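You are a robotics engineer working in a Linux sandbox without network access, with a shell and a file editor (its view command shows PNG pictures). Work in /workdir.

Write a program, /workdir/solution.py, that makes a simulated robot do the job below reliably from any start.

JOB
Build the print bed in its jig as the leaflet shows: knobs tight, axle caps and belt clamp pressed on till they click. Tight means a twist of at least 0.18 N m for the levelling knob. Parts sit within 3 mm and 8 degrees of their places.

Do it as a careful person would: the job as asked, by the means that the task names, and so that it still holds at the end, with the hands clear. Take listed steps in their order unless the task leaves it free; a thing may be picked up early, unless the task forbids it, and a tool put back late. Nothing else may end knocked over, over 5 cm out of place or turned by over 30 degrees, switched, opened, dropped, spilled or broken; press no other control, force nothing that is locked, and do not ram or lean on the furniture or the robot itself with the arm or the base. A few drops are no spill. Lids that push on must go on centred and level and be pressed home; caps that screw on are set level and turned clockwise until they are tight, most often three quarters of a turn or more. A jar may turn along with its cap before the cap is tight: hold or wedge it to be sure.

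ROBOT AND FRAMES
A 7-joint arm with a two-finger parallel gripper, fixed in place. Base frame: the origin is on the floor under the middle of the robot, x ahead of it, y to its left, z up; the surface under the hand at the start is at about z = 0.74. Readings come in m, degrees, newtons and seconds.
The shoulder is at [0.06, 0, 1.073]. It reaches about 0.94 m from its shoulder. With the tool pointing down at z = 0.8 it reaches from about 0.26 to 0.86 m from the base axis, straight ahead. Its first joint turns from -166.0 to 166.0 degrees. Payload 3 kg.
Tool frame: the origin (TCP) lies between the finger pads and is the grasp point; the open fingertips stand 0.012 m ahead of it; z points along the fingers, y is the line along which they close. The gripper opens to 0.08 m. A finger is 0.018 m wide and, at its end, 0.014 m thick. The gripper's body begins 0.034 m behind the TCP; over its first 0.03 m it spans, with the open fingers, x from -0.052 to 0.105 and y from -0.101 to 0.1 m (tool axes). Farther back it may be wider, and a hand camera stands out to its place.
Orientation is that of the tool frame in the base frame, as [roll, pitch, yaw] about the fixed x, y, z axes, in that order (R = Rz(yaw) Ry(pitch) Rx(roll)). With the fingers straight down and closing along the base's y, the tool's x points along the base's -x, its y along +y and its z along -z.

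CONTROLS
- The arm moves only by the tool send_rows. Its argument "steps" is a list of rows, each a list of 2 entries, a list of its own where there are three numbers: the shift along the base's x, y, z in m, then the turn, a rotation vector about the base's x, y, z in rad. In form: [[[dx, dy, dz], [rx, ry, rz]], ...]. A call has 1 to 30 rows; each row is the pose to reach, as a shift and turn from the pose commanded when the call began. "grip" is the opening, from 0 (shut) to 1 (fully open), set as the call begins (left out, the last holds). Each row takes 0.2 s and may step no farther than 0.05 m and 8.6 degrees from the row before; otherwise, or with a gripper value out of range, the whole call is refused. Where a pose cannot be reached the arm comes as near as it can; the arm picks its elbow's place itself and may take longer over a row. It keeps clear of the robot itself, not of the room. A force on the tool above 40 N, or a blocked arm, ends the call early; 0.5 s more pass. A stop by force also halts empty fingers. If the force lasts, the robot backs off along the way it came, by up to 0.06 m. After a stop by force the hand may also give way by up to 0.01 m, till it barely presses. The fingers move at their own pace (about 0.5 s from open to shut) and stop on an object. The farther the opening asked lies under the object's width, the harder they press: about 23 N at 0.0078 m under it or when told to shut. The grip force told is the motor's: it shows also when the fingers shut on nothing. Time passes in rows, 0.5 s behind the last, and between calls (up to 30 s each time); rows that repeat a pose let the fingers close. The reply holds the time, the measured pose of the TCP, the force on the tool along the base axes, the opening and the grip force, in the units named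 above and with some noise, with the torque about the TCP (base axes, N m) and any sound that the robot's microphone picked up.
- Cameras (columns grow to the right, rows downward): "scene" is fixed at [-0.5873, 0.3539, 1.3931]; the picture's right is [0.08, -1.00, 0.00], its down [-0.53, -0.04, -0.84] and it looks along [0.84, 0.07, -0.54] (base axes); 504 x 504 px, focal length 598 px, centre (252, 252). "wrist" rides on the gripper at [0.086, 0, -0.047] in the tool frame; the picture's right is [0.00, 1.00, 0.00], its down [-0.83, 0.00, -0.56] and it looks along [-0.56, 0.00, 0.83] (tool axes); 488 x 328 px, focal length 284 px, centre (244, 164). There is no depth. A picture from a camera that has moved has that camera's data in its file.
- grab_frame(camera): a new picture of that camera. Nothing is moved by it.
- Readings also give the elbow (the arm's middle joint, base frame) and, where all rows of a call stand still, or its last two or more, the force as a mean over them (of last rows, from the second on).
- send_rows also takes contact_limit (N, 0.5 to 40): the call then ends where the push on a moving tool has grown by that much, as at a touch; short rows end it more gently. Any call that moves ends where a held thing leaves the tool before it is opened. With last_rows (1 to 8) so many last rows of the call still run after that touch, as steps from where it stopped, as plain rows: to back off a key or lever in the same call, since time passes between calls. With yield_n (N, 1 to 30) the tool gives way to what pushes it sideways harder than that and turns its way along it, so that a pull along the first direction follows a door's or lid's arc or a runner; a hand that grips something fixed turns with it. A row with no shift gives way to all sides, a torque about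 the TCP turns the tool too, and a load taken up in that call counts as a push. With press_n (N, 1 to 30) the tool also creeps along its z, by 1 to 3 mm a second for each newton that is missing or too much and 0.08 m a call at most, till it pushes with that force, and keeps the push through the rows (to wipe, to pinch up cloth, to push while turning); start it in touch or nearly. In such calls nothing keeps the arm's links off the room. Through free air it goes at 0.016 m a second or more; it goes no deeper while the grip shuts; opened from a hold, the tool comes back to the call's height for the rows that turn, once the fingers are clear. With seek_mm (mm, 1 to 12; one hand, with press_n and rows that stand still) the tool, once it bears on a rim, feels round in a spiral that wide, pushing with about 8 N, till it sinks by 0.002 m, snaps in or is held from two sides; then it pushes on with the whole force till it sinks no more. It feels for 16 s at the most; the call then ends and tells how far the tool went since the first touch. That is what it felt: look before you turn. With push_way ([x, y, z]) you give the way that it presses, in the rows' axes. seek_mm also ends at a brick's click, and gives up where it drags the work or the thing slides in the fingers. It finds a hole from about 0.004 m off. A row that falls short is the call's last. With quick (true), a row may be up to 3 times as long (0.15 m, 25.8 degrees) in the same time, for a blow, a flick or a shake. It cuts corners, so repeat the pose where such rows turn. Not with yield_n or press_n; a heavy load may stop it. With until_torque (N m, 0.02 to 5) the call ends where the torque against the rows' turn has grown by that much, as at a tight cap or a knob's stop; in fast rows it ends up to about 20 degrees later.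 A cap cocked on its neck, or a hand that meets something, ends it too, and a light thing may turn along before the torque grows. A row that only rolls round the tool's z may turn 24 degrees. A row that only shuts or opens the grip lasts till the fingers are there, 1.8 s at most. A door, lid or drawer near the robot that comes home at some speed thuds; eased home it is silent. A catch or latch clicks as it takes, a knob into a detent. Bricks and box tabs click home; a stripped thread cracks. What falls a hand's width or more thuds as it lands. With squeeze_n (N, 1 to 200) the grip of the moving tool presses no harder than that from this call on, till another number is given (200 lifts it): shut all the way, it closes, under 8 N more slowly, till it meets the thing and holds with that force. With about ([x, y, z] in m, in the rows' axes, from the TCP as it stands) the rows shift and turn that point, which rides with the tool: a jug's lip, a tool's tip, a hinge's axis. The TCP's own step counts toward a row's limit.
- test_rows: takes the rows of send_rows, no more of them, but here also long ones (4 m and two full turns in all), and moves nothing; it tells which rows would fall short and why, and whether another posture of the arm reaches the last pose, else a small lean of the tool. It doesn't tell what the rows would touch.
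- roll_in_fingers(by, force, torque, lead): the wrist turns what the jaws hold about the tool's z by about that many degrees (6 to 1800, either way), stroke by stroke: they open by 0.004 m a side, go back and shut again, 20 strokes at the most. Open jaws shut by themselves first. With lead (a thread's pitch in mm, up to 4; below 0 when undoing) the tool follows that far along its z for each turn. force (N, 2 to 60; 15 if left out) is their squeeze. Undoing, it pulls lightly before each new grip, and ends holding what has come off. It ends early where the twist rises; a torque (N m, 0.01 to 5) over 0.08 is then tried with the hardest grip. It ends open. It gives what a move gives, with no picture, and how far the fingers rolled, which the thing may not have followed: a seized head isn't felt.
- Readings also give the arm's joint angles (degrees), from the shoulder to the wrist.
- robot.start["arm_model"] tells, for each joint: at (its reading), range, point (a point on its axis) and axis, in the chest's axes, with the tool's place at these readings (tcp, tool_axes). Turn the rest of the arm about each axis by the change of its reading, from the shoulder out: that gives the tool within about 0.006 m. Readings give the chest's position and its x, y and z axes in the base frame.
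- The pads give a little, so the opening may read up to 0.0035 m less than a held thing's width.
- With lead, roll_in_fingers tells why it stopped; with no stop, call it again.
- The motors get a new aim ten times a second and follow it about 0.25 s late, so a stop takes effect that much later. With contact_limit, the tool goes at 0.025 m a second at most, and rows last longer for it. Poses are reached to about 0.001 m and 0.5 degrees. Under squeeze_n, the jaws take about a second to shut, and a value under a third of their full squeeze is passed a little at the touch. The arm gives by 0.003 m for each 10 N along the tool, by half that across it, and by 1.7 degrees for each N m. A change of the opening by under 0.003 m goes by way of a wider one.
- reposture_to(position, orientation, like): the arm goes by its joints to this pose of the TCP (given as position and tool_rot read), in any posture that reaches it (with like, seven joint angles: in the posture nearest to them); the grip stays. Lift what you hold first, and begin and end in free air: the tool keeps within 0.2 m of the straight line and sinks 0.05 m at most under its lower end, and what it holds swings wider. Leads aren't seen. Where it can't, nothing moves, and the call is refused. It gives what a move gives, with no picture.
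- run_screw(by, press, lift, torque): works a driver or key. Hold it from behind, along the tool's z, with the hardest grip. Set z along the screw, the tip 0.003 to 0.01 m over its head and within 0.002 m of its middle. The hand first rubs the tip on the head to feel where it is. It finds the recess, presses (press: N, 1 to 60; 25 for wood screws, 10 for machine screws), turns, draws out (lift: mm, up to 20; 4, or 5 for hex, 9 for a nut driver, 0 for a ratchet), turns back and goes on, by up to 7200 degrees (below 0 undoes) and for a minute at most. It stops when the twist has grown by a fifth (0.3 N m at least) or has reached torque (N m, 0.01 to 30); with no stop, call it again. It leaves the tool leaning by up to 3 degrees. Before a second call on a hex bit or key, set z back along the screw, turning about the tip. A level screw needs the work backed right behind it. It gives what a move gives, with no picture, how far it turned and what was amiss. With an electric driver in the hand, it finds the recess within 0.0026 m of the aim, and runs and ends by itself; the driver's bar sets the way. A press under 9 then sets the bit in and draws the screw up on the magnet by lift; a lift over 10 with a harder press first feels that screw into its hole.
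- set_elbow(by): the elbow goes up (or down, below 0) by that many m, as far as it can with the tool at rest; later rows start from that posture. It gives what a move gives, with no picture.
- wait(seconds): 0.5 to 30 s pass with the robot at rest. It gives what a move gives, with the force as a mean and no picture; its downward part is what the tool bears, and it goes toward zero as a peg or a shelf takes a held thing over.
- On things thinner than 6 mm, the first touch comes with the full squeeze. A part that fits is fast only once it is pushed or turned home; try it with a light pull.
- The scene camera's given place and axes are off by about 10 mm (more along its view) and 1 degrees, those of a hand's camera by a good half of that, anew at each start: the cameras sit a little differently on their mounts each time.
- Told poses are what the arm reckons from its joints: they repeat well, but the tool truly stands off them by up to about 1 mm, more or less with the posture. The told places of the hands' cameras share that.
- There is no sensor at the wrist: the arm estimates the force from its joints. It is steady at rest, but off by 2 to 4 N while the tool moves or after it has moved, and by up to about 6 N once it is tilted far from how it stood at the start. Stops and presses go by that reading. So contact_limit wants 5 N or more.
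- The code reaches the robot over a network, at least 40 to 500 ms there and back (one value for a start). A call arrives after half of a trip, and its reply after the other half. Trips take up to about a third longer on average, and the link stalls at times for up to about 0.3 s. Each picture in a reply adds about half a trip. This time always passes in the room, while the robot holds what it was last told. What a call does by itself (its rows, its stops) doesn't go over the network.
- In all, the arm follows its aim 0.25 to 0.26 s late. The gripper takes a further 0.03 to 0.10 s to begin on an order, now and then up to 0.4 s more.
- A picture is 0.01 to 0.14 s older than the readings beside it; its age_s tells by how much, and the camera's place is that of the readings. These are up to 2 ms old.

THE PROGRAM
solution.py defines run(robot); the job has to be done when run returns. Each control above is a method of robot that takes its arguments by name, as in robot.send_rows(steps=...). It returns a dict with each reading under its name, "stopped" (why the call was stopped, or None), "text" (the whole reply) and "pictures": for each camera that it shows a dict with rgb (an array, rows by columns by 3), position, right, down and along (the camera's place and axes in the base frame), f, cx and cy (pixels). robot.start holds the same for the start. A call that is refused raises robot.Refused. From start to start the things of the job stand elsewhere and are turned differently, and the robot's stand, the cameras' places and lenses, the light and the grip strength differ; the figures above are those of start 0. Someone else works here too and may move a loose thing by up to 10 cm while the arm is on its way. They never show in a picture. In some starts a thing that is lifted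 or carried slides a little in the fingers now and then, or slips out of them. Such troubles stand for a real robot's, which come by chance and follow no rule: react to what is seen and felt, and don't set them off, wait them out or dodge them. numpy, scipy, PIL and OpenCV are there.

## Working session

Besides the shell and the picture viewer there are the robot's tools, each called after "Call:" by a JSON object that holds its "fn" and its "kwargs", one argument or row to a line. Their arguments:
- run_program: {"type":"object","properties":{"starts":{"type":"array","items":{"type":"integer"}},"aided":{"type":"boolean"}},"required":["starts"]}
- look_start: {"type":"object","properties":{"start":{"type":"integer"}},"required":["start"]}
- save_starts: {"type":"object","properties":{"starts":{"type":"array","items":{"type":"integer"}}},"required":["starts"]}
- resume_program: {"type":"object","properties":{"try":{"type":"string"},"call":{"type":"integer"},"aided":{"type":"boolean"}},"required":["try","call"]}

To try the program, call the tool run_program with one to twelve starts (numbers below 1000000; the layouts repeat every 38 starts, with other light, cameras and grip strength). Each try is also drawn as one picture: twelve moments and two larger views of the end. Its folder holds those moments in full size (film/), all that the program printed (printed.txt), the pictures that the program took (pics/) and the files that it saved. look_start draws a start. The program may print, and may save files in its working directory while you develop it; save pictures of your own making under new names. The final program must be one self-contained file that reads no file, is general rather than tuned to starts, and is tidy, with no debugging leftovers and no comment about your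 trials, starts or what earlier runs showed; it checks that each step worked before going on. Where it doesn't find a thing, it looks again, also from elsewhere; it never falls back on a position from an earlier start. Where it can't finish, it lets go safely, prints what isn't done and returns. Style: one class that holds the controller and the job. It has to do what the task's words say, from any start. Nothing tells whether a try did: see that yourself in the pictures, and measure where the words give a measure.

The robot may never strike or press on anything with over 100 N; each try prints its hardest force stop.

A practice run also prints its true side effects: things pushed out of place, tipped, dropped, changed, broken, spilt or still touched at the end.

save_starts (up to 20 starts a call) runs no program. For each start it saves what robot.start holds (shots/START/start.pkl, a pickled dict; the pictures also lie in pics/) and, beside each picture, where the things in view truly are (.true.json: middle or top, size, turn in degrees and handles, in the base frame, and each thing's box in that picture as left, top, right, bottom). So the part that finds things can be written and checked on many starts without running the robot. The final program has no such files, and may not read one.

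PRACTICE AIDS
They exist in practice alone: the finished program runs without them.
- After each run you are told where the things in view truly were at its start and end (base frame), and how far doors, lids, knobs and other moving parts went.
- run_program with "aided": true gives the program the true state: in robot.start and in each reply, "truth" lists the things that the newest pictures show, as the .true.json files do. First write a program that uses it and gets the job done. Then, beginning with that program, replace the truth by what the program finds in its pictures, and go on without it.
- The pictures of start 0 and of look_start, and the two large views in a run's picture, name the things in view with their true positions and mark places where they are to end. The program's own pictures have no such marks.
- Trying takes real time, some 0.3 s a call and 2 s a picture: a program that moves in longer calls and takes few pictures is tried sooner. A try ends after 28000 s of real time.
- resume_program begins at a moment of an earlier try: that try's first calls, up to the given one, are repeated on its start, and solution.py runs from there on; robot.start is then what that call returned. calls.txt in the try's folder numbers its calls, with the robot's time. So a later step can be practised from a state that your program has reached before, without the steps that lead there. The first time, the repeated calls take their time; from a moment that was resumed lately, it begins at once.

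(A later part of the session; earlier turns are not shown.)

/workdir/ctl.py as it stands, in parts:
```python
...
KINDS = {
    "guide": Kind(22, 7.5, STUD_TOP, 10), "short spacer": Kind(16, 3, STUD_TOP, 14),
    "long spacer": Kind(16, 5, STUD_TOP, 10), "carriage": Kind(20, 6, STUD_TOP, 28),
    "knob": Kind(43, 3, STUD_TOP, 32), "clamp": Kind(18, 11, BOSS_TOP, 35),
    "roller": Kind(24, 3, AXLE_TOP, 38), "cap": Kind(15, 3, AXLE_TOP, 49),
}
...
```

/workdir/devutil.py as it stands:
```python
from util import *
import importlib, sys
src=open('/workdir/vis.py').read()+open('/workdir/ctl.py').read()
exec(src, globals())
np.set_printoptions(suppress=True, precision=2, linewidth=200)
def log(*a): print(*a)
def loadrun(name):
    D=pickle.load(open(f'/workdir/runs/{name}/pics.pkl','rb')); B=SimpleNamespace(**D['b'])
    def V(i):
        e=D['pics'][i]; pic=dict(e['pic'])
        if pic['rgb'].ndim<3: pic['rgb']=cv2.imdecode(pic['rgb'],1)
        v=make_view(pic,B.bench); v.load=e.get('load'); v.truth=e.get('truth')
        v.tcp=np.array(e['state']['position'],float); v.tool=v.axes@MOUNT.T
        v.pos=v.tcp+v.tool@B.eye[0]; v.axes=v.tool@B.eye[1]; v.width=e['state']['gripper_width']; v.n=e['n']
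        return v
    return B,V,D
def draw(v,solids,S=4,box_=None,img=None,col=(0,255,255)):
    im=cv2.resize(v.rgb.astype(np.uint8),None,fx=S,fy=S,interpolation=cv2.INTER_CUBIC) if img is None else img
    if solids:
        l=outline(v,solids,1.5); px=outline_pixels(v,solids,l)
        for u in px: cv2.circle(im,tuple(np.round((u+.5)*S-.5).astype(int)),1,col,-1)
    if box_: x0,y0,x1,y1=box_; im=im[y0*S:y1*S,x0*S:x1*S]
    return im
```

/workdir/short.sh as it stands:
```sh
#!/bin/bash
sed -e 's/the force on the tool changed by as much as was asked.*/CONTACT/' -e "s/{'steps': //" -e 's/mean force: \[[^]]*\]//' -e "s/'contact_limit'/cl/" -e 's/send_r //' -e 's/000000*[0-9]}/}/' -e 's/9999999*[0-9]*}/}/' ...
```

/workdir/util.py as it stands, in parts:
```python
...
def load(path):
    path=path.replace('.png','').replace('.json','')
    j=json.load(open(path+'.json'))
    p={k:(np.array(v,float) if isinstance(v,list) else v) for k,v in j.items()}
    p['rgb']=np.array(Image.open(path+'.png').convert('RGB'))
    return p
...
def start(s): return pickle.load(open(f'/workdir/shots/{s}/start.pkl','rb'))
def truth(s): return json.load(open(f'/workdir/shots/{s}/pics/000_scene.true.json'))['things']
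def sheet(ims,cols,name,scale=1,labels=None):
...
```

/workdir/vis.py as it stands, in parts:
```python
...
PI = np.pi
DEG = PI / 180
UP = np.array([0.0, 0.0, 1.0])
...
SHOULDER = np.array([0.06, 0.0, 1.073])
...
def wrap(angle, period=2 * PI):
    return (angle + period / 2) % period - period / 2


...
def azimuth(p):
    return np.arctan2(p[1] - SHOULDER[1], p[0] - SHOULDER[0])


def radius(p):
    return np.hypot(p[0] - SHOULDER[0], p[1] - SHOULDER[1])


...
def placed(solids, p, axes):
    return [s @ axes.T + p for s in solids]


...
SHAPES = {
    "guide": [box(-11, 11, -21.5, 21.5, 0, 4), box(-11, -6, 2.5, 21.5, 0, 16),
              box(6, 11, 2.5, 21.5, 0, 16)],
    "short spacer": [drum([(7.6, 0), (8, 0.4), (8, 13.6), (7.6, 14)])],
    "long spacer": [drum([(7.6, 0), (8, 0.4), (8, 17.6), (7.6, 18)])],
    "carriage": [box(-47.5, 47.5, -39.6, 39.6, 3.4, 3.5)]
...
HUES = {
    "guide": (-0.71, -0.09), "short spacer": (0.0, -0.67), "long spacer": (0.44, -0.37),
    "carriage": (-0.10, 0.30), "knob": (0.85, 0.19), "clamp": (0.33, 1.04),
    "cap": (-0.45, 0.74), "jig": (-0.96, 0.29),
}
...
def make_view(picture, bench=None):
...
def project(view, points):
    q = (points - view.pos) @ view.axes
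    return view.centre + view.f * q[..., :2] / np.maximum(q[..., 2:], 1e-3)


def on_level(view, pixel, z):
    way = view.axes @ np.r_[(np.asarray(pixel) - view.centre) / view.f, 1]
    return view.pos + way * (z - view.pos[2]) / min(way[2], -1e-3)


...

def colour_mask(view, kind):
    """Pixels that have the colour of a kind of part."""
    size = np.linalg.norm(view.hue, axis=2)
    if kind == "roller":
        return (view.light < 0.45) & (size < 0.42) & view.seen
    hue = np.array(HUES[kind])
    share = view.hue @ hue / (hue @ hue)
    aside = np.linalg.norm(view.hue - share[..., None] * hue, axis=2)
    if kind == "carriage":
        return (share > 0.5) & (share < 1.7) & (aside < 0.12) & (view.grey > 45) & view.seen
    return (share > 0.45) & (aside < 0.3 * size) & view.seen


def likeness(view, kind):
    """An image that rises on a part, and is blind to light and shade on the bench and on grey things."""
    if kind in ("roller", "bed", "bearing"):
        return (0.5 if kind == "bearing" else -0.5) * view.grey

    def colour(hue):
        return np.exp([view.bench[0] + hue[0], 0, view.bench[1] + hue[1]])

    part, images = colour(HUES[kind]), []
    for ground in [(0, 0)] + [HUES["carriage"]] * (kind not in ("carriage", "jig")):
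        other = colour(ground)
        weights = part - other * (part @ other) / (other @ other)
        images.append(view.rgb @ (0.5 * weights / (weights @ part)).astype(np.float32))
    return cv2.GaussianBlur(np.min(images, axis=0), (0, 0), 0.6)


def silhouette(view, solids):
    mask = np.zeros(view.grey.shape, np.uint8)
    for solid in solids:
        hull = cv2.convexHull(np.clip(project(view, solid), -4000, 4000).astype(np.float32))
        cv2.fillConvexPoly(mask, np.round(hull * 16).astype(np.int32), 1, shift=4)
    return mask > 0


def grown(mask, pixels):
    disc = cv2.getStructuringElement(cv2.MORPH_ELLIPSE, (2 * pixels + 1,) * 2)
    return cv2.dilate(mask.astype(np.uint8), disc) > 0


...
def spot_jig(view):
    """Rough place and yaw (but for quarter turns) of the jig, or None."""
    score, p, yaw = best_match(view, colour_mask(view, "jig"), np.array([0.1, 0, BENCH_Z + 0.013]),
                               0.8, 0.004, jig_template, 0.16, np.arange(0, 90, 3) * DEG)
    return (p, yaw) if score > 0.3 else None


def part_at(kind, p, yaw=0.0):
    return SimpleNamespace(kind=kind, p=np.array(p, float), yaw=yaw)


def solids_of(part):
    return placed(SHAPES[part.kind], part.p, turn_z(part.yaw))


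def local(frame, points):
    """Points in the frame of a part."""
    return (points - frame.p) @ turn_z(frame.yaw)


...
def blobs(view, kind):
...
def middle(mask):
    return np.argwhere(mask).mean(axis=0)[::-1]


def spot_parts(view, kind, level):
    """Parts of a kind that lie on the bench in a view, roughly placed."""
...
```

```bash
cd /workdir && cat > t11.py <<'EOF'
from devutil import *
import collections
names=collections.Counter()
rows=[]
for s in range(38):
    try: T=truth(s)
    except Exception as e: print(s,e); continue
    for t in T: names[t['name']]+=1
    jig=[t for t in T if 'jig' in t['name'] or 'bed'==t['name'] or 'plate' in t['name']]
    for t in T:
        c=np.array(t.get('centre',t.get('top',[0,0,0])))
        rows.append((s,t['name'],radius(c),azimuth(c)/DEG))
print(names)
for n in names:
    r=np.array([(x[2],x[3]) for x in rows if x[1]==n]); print(n, r.min(0), r.max(0))
EOF
python t11.py; grep -n "stock" runs/011_start*/log.txt | cut -c1-900; ./short.sh runs/011_start0/log.txt | sed -n '/#100 /,/#112 /p' | cut -c1-260
```

```text
Counter({'rail roller': 152, 'long spacer': 114, 'levelling knob': 114, 'axle cap': 114, 'cable guide': 38, 'short spacer': 38, 'bed carriage': 38})
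cable guide [  0.39 -11.21] [ 0.83 96.68]
long spacer [  0.25 -30.74] [  0.81 107.6 ]
short spacer [ 0.32 -7.08] [ 0.83 92.18]
bed carriage [ 0.5  -3.04] [ 0.86 92.01]
rail roller [  0.29 -78.51] [ 0.87 73.57]
levelling knob [  0.31 -64.83] [ 0.86 70.32]
axle cap [  0.28 -61.23] [ 0.85 83.51]
runs/011_start0/log.txt:31:stock [('cap', np.float64(0.74)), ('cap', np.float64(0.74)), ('cap', np.float64(0.77)), ('cap', np.float64(0.81)), ('cap', np.float64(0.87)), ('carriage', 0.6), ('clamp', np.float64(0.94)), ('guide', np.float64(0.77)), ('knob', np.float64(0.89)), ('knob', np.float64(0.93)), ('knob', np.float64(0.93)), ('knob', np.float64(0.95)), ('long spacer', np.float64(0.86)), ('roller', np.float64(0.64)), ('roller', np.float64(0.75)), ('roller', np.float64(0.75)), ('roller', np.float64(0.89)), ('roller', np.float64(0.89)), ('short spacer', np.float64(0.93))]
runs/011_start1/log.txt:31:stock [('cap', np.float64(0.75)), ('cap', np.float64(0.77)), ('cap', np.float64(0.8)), ('cap', np.float64(0.85)), ('carriage', 0.79), ('clamp', np.float64(0.92)), ('guide', np.float64(0.73)), ('knob', np.float64(0.87)), ('knob', np.float64(0.88)), ('knob', np.float64(0.89)), ('knob', np.float64(0.9)), ('long spacer', np.float64(0.76)), ('long spacer', np.float64(0.79)), ('long spacer', np.float64(0.86)), ('roller', np.float64(0.85)), ('roller', np.float64(0.87)), ('roller', np.float64(0.9)), ('roller', np.float64(0.92)), ('short spacer', np.float64(0.82))]
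runs/011_start3/log.txt:31:stock [('cap', np.float64(0.7)), ('cap', np.float64(0.73)), ('cap', np.float64(0.74)), ('cap', np.float64(0.77)), ('cap', np.float64(0.77)), ('cap', np.float64(0.85)), ('cap', np.float64(0.87)), ('carriage', 0.67), ('clamp', np.float64(0.92)), ('guide', np.float64(0.69)), ('knob', np.float64(0.87)), ('knob', np.float64(0.94)), ('knob', np.float64(0.95)), ('knob', np.float64(0.96)), ('long spacer', np.float64(0.74)), ('long spacer', np.float64(0.81)), ('long spacer', np.float64(0.93)), ('roller', np.float64(0.64)), ('roller', np.float64(0.7)), ('roller', np.float64(0.82)), ('roller', np.float64(0.86)), ('roller', np.float64(0.87)), ('roller', np.float64(0.96)), ('short spacer', np.float64(0.87))]
  #100 t194 (2, [0.1, 0.1, -6.8]), cl: 8} -> [0.3529, 0.3098, 0.8087] F[-0.1, 1.3, 0.7] Tz0.08 w0.0151 J[49, 13, -2, 151, 3, 16, -1]
  #101 t196 (16, [0.0, 0.0, -45.5]), cl: 8} -> [0.3524, 0.3094, 0.8026] F[-0.8, 0.1, 0.2] Tz0.09 w0.0151 J[49, 14, -2, 151, 3, 15, -1] stopped in row 4: CONTACT
lowered long spacer [ 0.19 -0.64 36.1 ]
  #102 t205 (4, [0.0, 0.0, 0.0]), 'press_n': 10, 'seek_mm': 5} -> [0.3519, 0.3088, 0.7662] F[-1.4, 0.7, 4.0] Tz-0.02 w0.0151 J[49, 21, -1, 149, 3, 9, -1] the tool went since the first touch: [-0.0008, -0.0013, -0.0001] stopped in row 4: it sank and bears again
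sought long spacer [-0.31 -1.24 -0.3 ]
inserted long spacer [-0.31 -1.24 -0.3 ] False
  #103 t207 (2, [0.0, 0.0, 0.0]), 'grip': 0.29} -> [0.3519, 0.3088, 0.7661] F[-0.6, 1.9, 0.2] Tz0.0 w0.0232 J[49, 21, -1, 149, 3, 9, -1]
  #104 t208 (5, [0.0, 0.0, 49.9])} -> [0.3524, 0.3086, 0.8162] F[-1.5, 1.4, -1.4] Tz-0.12 w0.0232 J[49, 12, -2, 152, 2, 16, 0]
  #105 picture 33
sits long spacer [ 0.96 -1.11  0.35] 0.947 1.0 0.845
  #106 t214 (20, [-557.0, -35.8, 207.1]), 'grip': 1.0} -> [-0.1049, 0.2795, 0.9862] F[-1.3, 1.3, -1.7] Tz-0.14 w0.08 J[0, 38, 122, 149, -27, 77, 27] out of reach, approached as far as the arm can: row 15 (row 15: the arm would meet the robot's body; short by 0
SETBACK the arm did not get where it was sent
  #107 t215 set_el {'by': 0.15} -> [-0.1047, 0.2796, 0.9861] F[-1.8, 1.1, -1.3] Tz-0.1 w0.08 J[0, 38, 122, 149, -27, 77, 27] out of reach, approached as far as the arm can: row 1
  #108 t218 (8, [-100.2, -6.5, 37.0]), 'grip': 1.0} -> [-0.2047, 0.2729, 1.0233] F[-2.4, 1.4, -2.1] Tz-0.1 w0.08 J[40, 53, 106, 132, -37, 96, 37]
  #109 picture 34
  #110 t222 (12, [237.3, 106.6, -0.0]), 'grip': 1.0} -> [0.0331, 0.3795, 1.0227] F[-2.4, 0.7, -2.1] Tz0.08 w0.08 J[3, 60, 106, 131, -41, 101, 42]
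  #111 picture 35
  #112 t226 (12, [250.1, -71.0, 0.2]), 'grip': 1.0} -> [0.2832, 0.3083, 1.0227] F[-1.1, 0.4, -1.1] Tz0.09 w0.08 J[-34, 68, 106, 130, -45, 105, 46]
```

```bash
cd /workdir && cat > t11.py <<'EOF'
from devutil import *
img=np.full((560,1100,3),255,np.uint8)
cols={'rail roller':(0,0,0),'long spacer':(255,140,0),'levelling knob':(255,0,0),'axle cap':(0,0,255),'cable guide':(0,160,0),'short spacer':(200,200,0),'bed carriage':(150,150,150)}
out=[]
for s in range(38):
    st=start(s); g=spot_jig(make_view(st['pictures']['scene']))
    if not g: print(s,'nojig'); continue
    p,yaw=g; heading=azimuth(p)+wrap(yaw-azimuth(p),PI/2)
    fr=part_at('bed',np.r_[SHOULDER[:2],0],heading-PI/2)
    q=local(fr,p); out.append((s,heading/DEG,q[0],q[1],azimuth(p)/DEG,radius(p)))
    def px(q): return (int(550+q[0]*550),int(540-q[1]*550))
    cv2.drawMarker(img,px(q),(0,180,180),cv2.MARKER_CROSS,12,2)
    for t in truth(s):
        cv2.circle(img,px(local(fr,np.array(t['centre']))),3,cols[t['name']],-1)
for r in (0.25,0.5,0.75): cv2.circle(img,(550,540),int(r*550),(200,200,200),1)
Image.fromarray(img).save('v/lay.png')
o=np.array(out); print(o.min(0),o.max(0))
EOF
python t11.py
```

```text
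[  0.   -45.    -0.23   0.43 -38.73   0.44] [37.   48.    0.01  0.67 64.61  0.67]
```

View /workdir/v/lay.png

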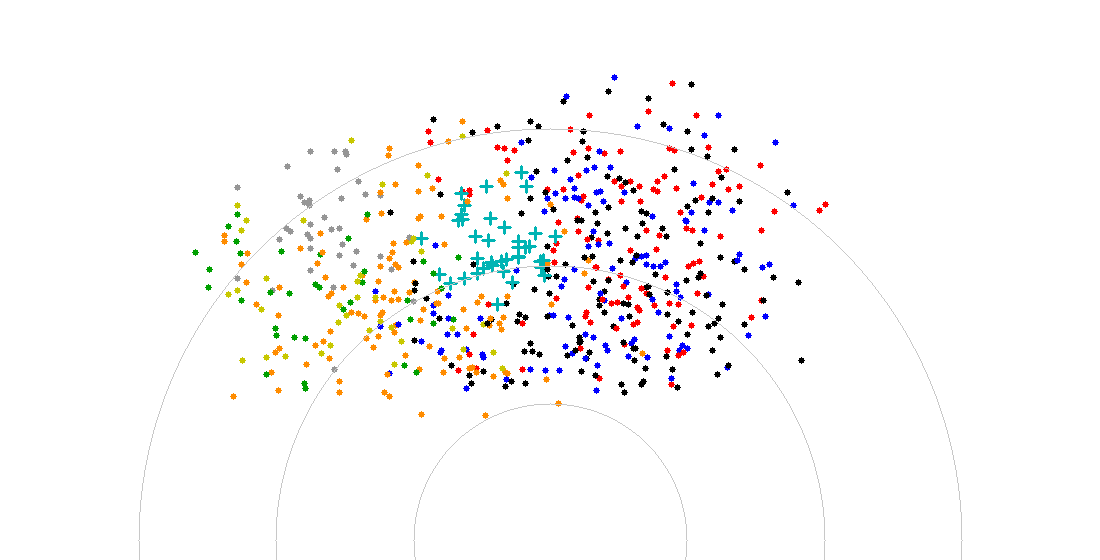

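```bash
cd /workdir && cat > t12.py <<'EOF'
from devutil import *
B,V,D=loadrun('011_start0')
ims=[]
for i in range(7,13):
    v=V(i); im=v.rgb.astype(np.uint8).copy()
    v.seen[245:]=False; v.seen[245:,175:313]=True
    for k in KINDS:
        for p in spot_parts(v,k,B.level):
            u=project(v,p.p); cv2.putText(im,f"{k[:2]}{p.overlap:.2f}",(int(u[0])+5,int(u[1])),0,0.4,(255,255,255),1)
    ims.append(im)
sheet(ims,3,'a')
EOF
python t12.py
```

```text
(no output)
```

View /workdir/v/a.png

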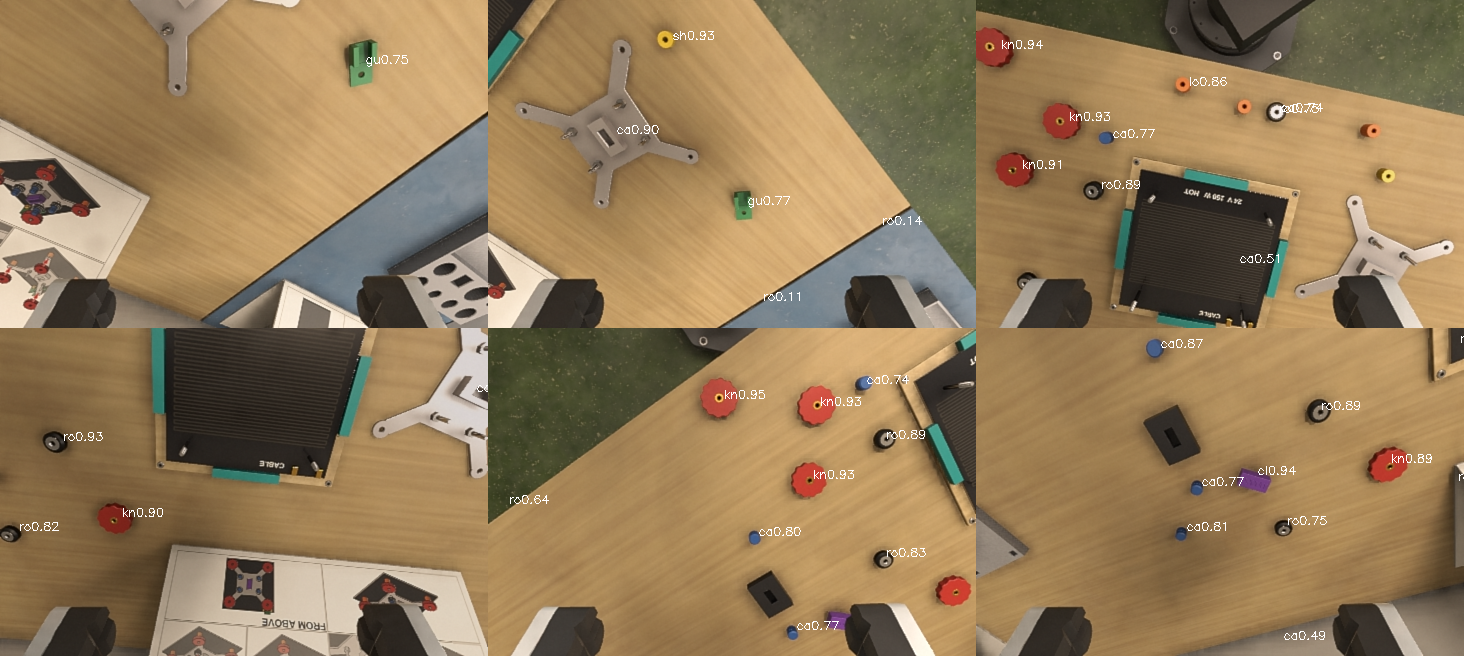

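```bash
cd /workdir && cat > t12.py <<'EOF'
from devutil import *
B,V,D=loadrun('011_start0')
v=V(9)
for kind in ('long spacer','short spacer','cap'):
    height = np.vstack(SHAPES[kind])[:, 2].max()
    for blob in blobs(v,kind):
        p = on_level(v, middle(blob), B.level + height / 2) - UP * height / 2
        expected = silhouette(v, solids_of(part_at(kind, p))).sum()
        around = grown(blob, 7) & ~grown(blob, 3) & v.seen
        print(kind, middle(blob), blob.sum()/expected, v.wood[around].mean(), np.median(v.hue[blob],0), np.median(v.hue[around],0), np.median(v.light[around]))
print(B.bench, [ (i, make_view(dict(D['pics'][i]['pic'],rgb=cv2.imdecode(D['pics'][i]['pic']['rgb'],1))).bench) for i in range(0,14)])
sheet([v.wood.astype(np.uint8)*255,V(8).wood.astype(np.uint8)*255],2,'a')
EOF
python t12.py
```

```text
long spacer [206.73  84.84] 0.8719211822660099 1.0 [ 0.32 -0.17] [0.   0.01] 0.8747284
long spacer [389.26 130.12] 0.33976833976833976 0.8095238095238095 [ 0.4  -0.33] [-0.    0.03] 0.868461
short spacer [405.08 173.39] 0.32340425531914896 0.8143939393939394 [ 0.06 -0.57] [-0.    0.02] 0.85880744
cap [300.53 111.46] 0.7309941520467836 0.8184931506849316 [-0.17  0.37] [-0.01  0.04] 0.74074686
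cap [129.5 137.5] 0.7619047619047619 1.0 [-0.4  0.7] [ 0.01 -0.01] 0.9245151
[ 0.22 -0.4 ] [(0, array([ 0.22, -0.4 ], dtype=float32)), (1, array([ 0.22, -0.41], dtype=float32)), (2, array([ 0.22, -0.42], dtype=float32)), (3, array([ 0.22, -0.41], dtype=float32)), (4, array([ 0.22, -0.41], dtype=float32)), (5, array([ 0.21, -0.38], dtype=float32)), (6, array([ 0.22, -0.42], dtype=float32)), (7, array([ 0.21, -0.4 ], dtype=float32)), (8, array([ 0.21, -0.4 ], dtype=float32)), (9, array([ 0.21, -0.39], dtype=float32)), (10, array([ 0.22, -0.42], dtype=float32)), (11, array([ 0.21, -0.41], dtype=float32)), (12, array([ 0.22, -0.42], dtype=float32)), (13, array([ 0.21, -0.4 ], dtype=float32))]
```

```bash
cd /workdir && cat > t12.py <<'EOF'
from devutil import *
B,V,D=loadrun('011_start0')
v=V(9)
ims=[]
for (u,w),k in [((207,85),'long spacer'),((268,106),'long spacer'),((395,131),'long spacer'),((411,175),'short spacer')]:
    sl=np.s_[w-15:w+15,u-15:u+15]
    ims+= [v.rgb[sl].astype(np.uint8), colour_mask(v,k)[sl].astype(np.uint8)*255, np.clip(likeness(v,k)[sl]*8+60,0,255).astype(np.uint8)]
    print(v.rgb[w-4,u-9:u+10:2].astype(int).tolist()); print(v.hue[w-4,u-9:u+10:2].round(2).tolist())
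sheet(ims,6,'a',6)
EOF
python t12.py | cut -c1-260
```

```text
[[160, 122, 78], [199, 124, 71], [230, 129, 68], [229, 129, 73], [192, 101, 53], [226, 131, 76], [229, 129, 68], [216, 132, 76], [177, 130, 82], [168, 133, 88]]
[[0.05999999865889549, -0.029999999329447746], [0.2199999988079071, -0.10999999940395355], [0.3199999928474426, -0.17000000178813934], [0.36000001430511475, -0.18000000715255737], [0.41999998688697815, -0.23000000417232513], [0.3499999940395355, -0.18000000715
[[154, 120, 80], [162, 116, 74], [210, 134, 83], [236, 145, 89], [239, 147, 90], [238, 146, 89], [237, 144, 87], [214, 137, 82], [175, 129, 84], [170, 135, 91]]
[[0.029999999329447746, 0.019999999552965164], [0.10999999940395355, -0.029999999329447746], [0.2199999988079071, -0.05999999865889549], [0.25, -0.05999999865889549], [0.25, -0.05999999865889549], [0.25, -0.07000000029802322], [0.25, -0.07000000029802322], [0.
[[101, 48, 15], [110, 50, 18], [113, 48, 12], [200, 120, 71], [241, 155, 100], [239, 154, 97], [238, 152, 98], [242, 153, 97], [233, 150, 94], [213, 157, 104]]
[[0.3499999940395355, -0.28999999165534973], [0.49000000953674316, -0.44999998807907104], [0.5199999809265137, -0.5299999713897705], [0.3100000023841858, -0.14000000059604645], [0.2199999988079071, -0.019999999552965164], [0.23000000417232513, -0.0299999993294
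[[95, 67, 16], [102, 74, 17], [105, 74, 7], [202, 171, 81], [245, 219, 114], [245, 220, 115], [243, 219, 116], [244, 216, 123], [200, 164, 99], [199, 159, 108]]
[[0.07000000029802322, -0.5099999904632568], [0.09000000357627869, -0.8500000238418579], [0.07000000029802322, -1.0399999618530273], [-0.03999999910593033, -0.4000000059604645], [-0.10000000149011612, -0.23999999463558197], [-0.10999999940395355, -0.2099999934
```

View /workdir/v/a.png

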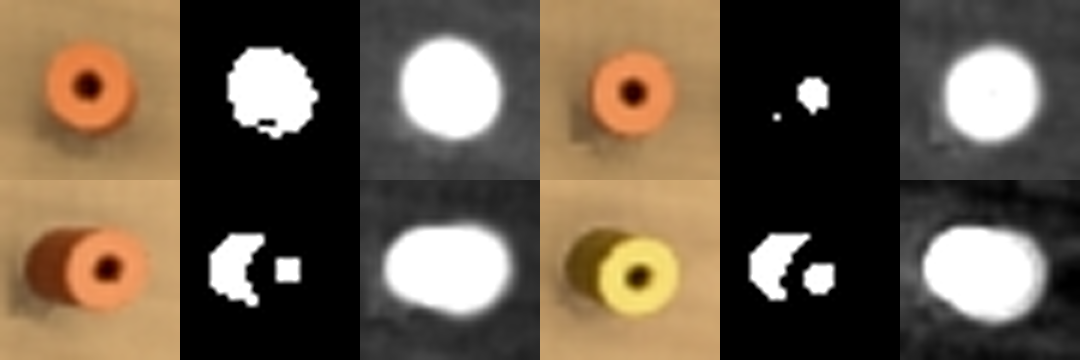

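```bash
cd /workdir && ls shots | wc -l && cat > t13.py <<'EOF'
from devutil import *
import collections
NAMES={'rail roller':'roller','long spacer':'long spacer','levelling knob':'knob','axle cap':'cap','cable guide':'guide','short spacer':'short spacer','belt clamp':'clamp'}
def cases():
    for d in sorted(glob.glob('shots/*')):
        s=d.split('/')[1]
        try: T=json.load(open(f'{d}/pics/000_wrist.true.json'))['things']+truth(s)
        except Exception as e: continue
        v=make_view(start(s)['pictures']['wrist']); v.seen[245:]=False; v.seen[245:,175:313]=True
        yield 's'+s,v,T,0.74
    for r in sys.argv[1:]:
        B,V,D=loadrun(r)
        T0=truth(int(r.split('start')[1])%38)
        for i in range(0,13):
            v=V(i); v.seen[245:]=False; v.seen[245:,175:313]=True
            T=v.truth['things'] if isinstance(v.truth,dict) else v.truth
            yield f'{r}:{i}',v,(T or [])+T0,B.level
if __name__=='__main__':
  hit=collections.Counter(); miss=collections.Counter(); extra=collections.Counter(); M=[]; X=[]
  def crop(v,p):
    u,w=np.round(project(v,p)).astype(int); return cv2.getRectSubPix(v.rgb.astype(np.uint8),(48,48),(float(u),float(w)))
  for name,v,T,lev in cases():
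    for k in NAMES.values():
        tp=[]
        for t in T:
            if NAMES.get(t['name'])==k and all(np.linalg.norm(np.array(t['centre'])-q)>0.005 for q in tp): tp.append(np.array(t['centre']))
        F=[p for p in spot_parts(v,k,lev) if p.overlap>0.55]
        for c in tp:
            sh=silhouette(v,solids_of(part_at(k,[c[0],c[1],lev]))); u=project(v,c)
            if not(20<u[0]<468 and 20<u[1]<225) or (c-v.pos)@v.axes[:,2]<0.05: continue
            if any(np.linalg.norm((p.p-c)[:2])<0.025 for p in F): hit[k]+=1
            else: miss[k]+=1; M.append((crop(v,c),k[:3]+name[-4:]))
        for p in F:
            if all(np.linalg.norm((p.p-c)[:2])>0.025 for c in tp): extra[k]+=1; X.append((crop(v,p.p+UP*.005),k[:3]+name[-4:]))
  print(hit,miss,extra,sep='\n')
  sheet([m[0] for m in M[:28]]+[np.zeros((48,48,3),np.uint8)]+[m[0] for m in X[:83]],14,'a',2,[m[1] for m in M[:28]]+['']+[m[1] for m in X[:83]])
EOF
python t13.py 011_start0 011_start1 011_start3
```

```text
38
Counter({'roller': 98, 'knob': 76, 'cap': 65, 'long spacer': 54, 'short spacer': 17, 'guide': 13})
Counter({'long spacer': 7, 'roller': 6, 'short spacer': 4})
Counter({'cap': 41, 'knob': 37, 'clamp': 31, 'roller': 19})
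```

```bash
cd /workdir && python - <<'EOF'
import re
s=open('vis.py').read()
old=s[s.index("def colour_mask"):s.index("def likeness")]
new='''def nominal(view, hue):
    return np.exp([view.bench[0] + hue[0], 0, view.bench[1] + hue[1]])


def tone(view, rgb):
    """The angle of a colour round the grey axis, which glare does not change."""
    red, green, blue = np.moveaxis(rgb / nominal(view, HUES["carriage"]), -1, 0)
    return np.arctan2(1.732 * (green - blue), 2 * red - green - blue)


def colour_mask(view, kind):
    """Pixels that have the colour of a kind of part."""
    size = np.linalg.norm(view.hue, axis=2)
    if kind == "roller":
        return (view.light < 0.45) & (size < 0.42) & view.seen
    hue = np.array(HUES[kind])
    share = view.hue @ hue / (hue @ hue)
    aside = np.linalg.norm(view.hue - share[..., None] * hue, axis=2)
    if kind == "carriage":
        return (share > 0.5) & (share < 1.7) & (aside < 0.12) & (view.grey > 45) & view.seen
    strength = likeness(view, kind) / (view.grey + 20)
    off = wrap(tone(view, cv2.GaussianBlur(view.rgb, (0, 0), 0.8)) - tone(view, nominal(view, hue)))
    glaring = (strength > STR) & (abs(off) < ANG * DEG)
    return (((share > 0.45) & (aside < 0.3 * size) & (strength > STR)) | glaring) & view.seen


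'''
s=s.replace(old,new)
s=s.replace('''    def colour(hue):
        return np.exp([view.bench[0] + hue[0], 0, view.bench[1] + hue[1]])

    part, images = colour(HUES[kind]), []''','''    part, images = nominal(view, HUES[kind]), []''').replace("other = colour(ground)","other = nominal(view, ground)")
s=s.replace('''        return (0.5 if kind == "bearing" else -0.5) * view.grey

    part''','''        return (0.5 if kind == "bearing" else -0.5) * view.grey
    part''')
s=s.replace("STR","0.1").replace("ANG","10")
open('vis.py','w').write(s)
EOF
cat > t12.py <<'EOF'
from t13 import *
import collections
A=collections.defaultdict(list)
for name,v,T,lev in cases():
    tn=tone(v,cv2.GaussianBlur(v.rgb,(0,0),0.8))
    A['wood'].append([np.percentile(tn[v.wood],2)/DEG,np.percentile(tn[v.wood],98)/DEG]+[np.percentile((likeness(v,k)/(v.grey+20))[v.wood],99.5) for k in ('short spacer','long spacer','cap')])
    for t in T:
        k=NAMES.get(t['name']); c=np.array(t['centre']); u=project(v,c)
        if k in (None,'roller','guide') or not(20<u[0]<468 and 20<u[1]<225) or (c-v.pos)@v.axes[:,2]<0.05: continue
        st=likeness(v,k)/(v.grey+20); sh=grown(silhouette(v,solids_of(part_at(k,[c[0],c[1],lev]))),4)
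        n=int(silhouette(v,solids_of(part_at(k,[c[0],c[1],lev]))).sum()*0.7); idx=np.argsort(-likeness(v,k)[sh])[:n]
        o=wrap(tn[sh][idx]-tone(v,nominal(v,HUES[k])))/DEG
        A[k].append([np.percentile(st[sh][idx],10),np.percentile(o,10),np.percentile(o,90),tone(v,nominal(v,HUES[k]))/DEG])
for k in A: print(k,len(A[k]),'\n',np.percentile(A[k],[0,10,50,90,100],axis=0).round(3).tolist())
EOF
python t12.py 011_start0 011_start1 011_start3; python t13.py 011_start0 011_start1 011_start3
```

```text
wood 77 
 [[38.994, 44.685, 0.061, 0.038, -0.157], [39.513, 45.041, 0.066, 0.042, -0.146], [39.986, 45.459, 0.078, 0.047, -0.129], [40.855, 46.635, 0.089, 0.055, -0.119], [41.616, 54.578, 0.105, 0.064, -0.102]]
knob 152 
 [[0.144, -1.931, -0.218, 3.153], [0.202, -1.298, 1.891, 3.153], [0.237, -0.223, 4.167, 3.153], [0.265, 0.08, 7.674, 3.153], [0.282, 0.295, 10.591, 3.153]]
cap 130 
 [[-0.2, -179.207, 1.484, -140.061], [0.01, -1.476, 2.51, -140.061], [0.149, -0.987, 5.118, -140.061], [0.209, -0.311, 44.314, -140.061], [0.313, 1.081, 177.943, -140.061]]
long spacer 122 
 [[0.038, -3.74, -0.076, 23.769], [0.191, -2.438, 0.581, 23.769], [0.269, -0.944, 2.44, 23.769], [0.339, -0.198, 5.272, 23.769], [0.369, 0.699, 13.735, 23.769]]
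short spacer 42 
 [[0.148, -9.664, -1.537, 52.298], [0.152, -7.111, -1.317, 52.298], [0.343, -4.035, 0.374, 52.298], [0.446, -2.029, 9.055, 52.298], [0.477, -1.899, 16.975, 52.298]]
Counter({'roller': 98, 'knob': 76, 'cap': 61, 'long spacer': 60, 'short spacer': 21, 'guide': 13})
Counter({'roller': 6, 'cap': 4, 'long spacer': 1})
Counter({'knob': 37, 'cap': 34, 'clamp': 31, 'roller': 19, 'long spacer': 14})
```

```bash
cd /workdir && sed -i 's/glaring = (strength > 0.1)/glaring = (strength > 0.12)/; s/(aside < 0.3 \* size) \& (strength > 0.1))/(aside < 0.3 * size) \& (strength > 0.04))/' vis.py && python t13.py 011_start0 011_start1 011_start3
```

```text
Counter({'roller': 98, 'knob': 76, 'cap': 65, 'long spacer': 60, 'short spacer': 21, 'guide': 13})
Counter({'roller': 6, 'long spacer': 1})
Counter({'cap': 41, 'knob': 37, 'clamp': 31, 'roller': 19, 'long spacer': 7})
```

View /workdir/v/a.png

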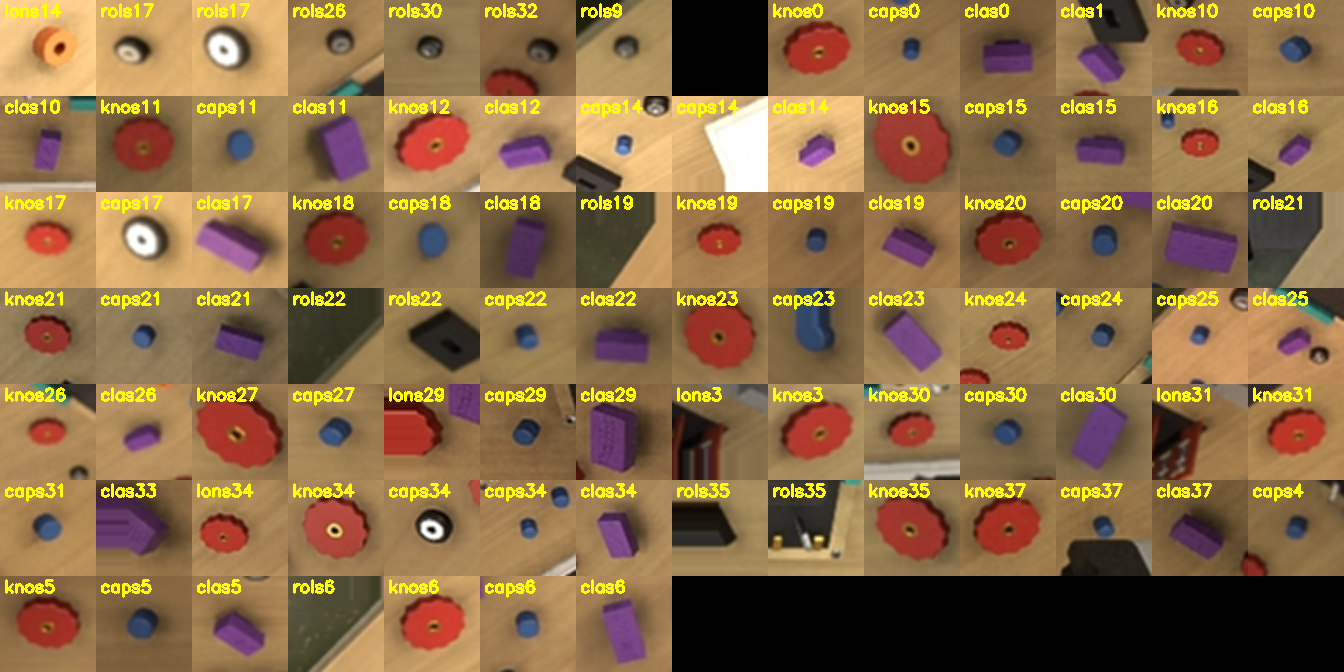

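```bash
cd /workdir && grep -h "^held\|^hold\|SETBACK\|^lowered\|^sought\|picture" runs/011_start3/log.txt | grep -B1 "^held\|^hold\|SETB\|^lowered\|^sought" | grep -v "^--" | paste -sd' ' | sed 's/  #/\n#/g' | cut -c1-250; cat > t12.py <<'EOF'
from devutil import *
ims=[];lab=[]
for r in ('011_start3','011_start1'):
  B,V,D=loadrun(r)
  for i in range(len(D['pics'])):
    v=V(i)
    if v.load and v.load.kind in('long spacer','knob'):
        l=v.load
        im=draw(v,placed(SHAPES[l.kind], v.tcp+v.tool@l.p, v.tool@l.axes),2,(174,190,314,328) ); ims.append(im); lab.append(f'{r[-1]}:{i}')
sheet(ims[:20],5,'a',1,lab)
EOF
python t12.py
```

```text
#42 picture 15 held guide [12.2   0.   19.47] [ 0.21 -0.02  0.  ] -0.398 0.861 0.021 
#44 picture 16 hold guide [-0.03  0.06  0.  ] 0.108 0.831 lowered guide [-0.18  0.29 -0.2 ] 
#55 picture 19 held short spacer [-0.31  0.   14.87] [0.11 0.64 0.  ] 0.001 0.783 0.015 
#57 picture 20 hold short spacer [ 0.03 -0.15  0.  ] 0.001 0.797 lowered short spacer [ 0.19  0.81 -0.4 ] 
#68 picture 23 held long spacer [ 0.03  0.   16.87] [-4.49  0.65  0.  ] -0.002 0.672 0.015 
#70 picture 24 hold long spacer [ 5.22 -0.11  0.  ] 0.0 0.75 SETBACK the long spacer slid in the fingers 
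#81 picture 26 held long spacer [ 0.3   0.   16.77] [ 0.71 -0.07  0.  ] 0.002 0.571 0.015 
#83 picture 27 hold long spacer [0.03 0.4  0.  ] 0.002 0.779 lowered long spacer [ 0.28  0.27 37.7 ] sought long spacer [-0.72 -0.03  0.3 ] 
#95 picture 30 held long spacer [ 0.28  0.   17.27] [0.16 0.71 0.  ] 0.0 0.766 0.015 
#97 picture 31 hold long spacer [ 0.2  -0.03  0.  ] 0.0 0.701 lowered long spacer [ 0.47 -0.32 37.6 ] sought long spacer [-1.33 -1.12 -0.3 ] 
#109 picture 34 held long spacer [-0.04  0.   17.37] [0.59 0.01 0.  ] 0.001 0.737 0.015 
#111 picture 35 hold long spacer [0.16 0.18 0.  ] 0.001 0.671 lowered long spacer [-0.27  0.18  0.  ] 
#122 picture 38 held carriage [ 0.51  0.   18.27] [0.14 0.09 0.  ] 0.09 0.825 0.02 
#124 picture 39 hold carriage [ 0.22 -0.08  0.  ] -0.124 0.898 lowered carriage [ 1.02  0.21 -0.3 ] 
#137 picture 43 held knob [ 0.09  0.   14.87] [0.1  0.11 0.  ] 0.006 0.791 0.043 
#139 picture 44 hold knob [ 0.02 -0.01  0.  ] 0.003 0.837 lowered knob [-0.14 -0.04  4.6 ]
```

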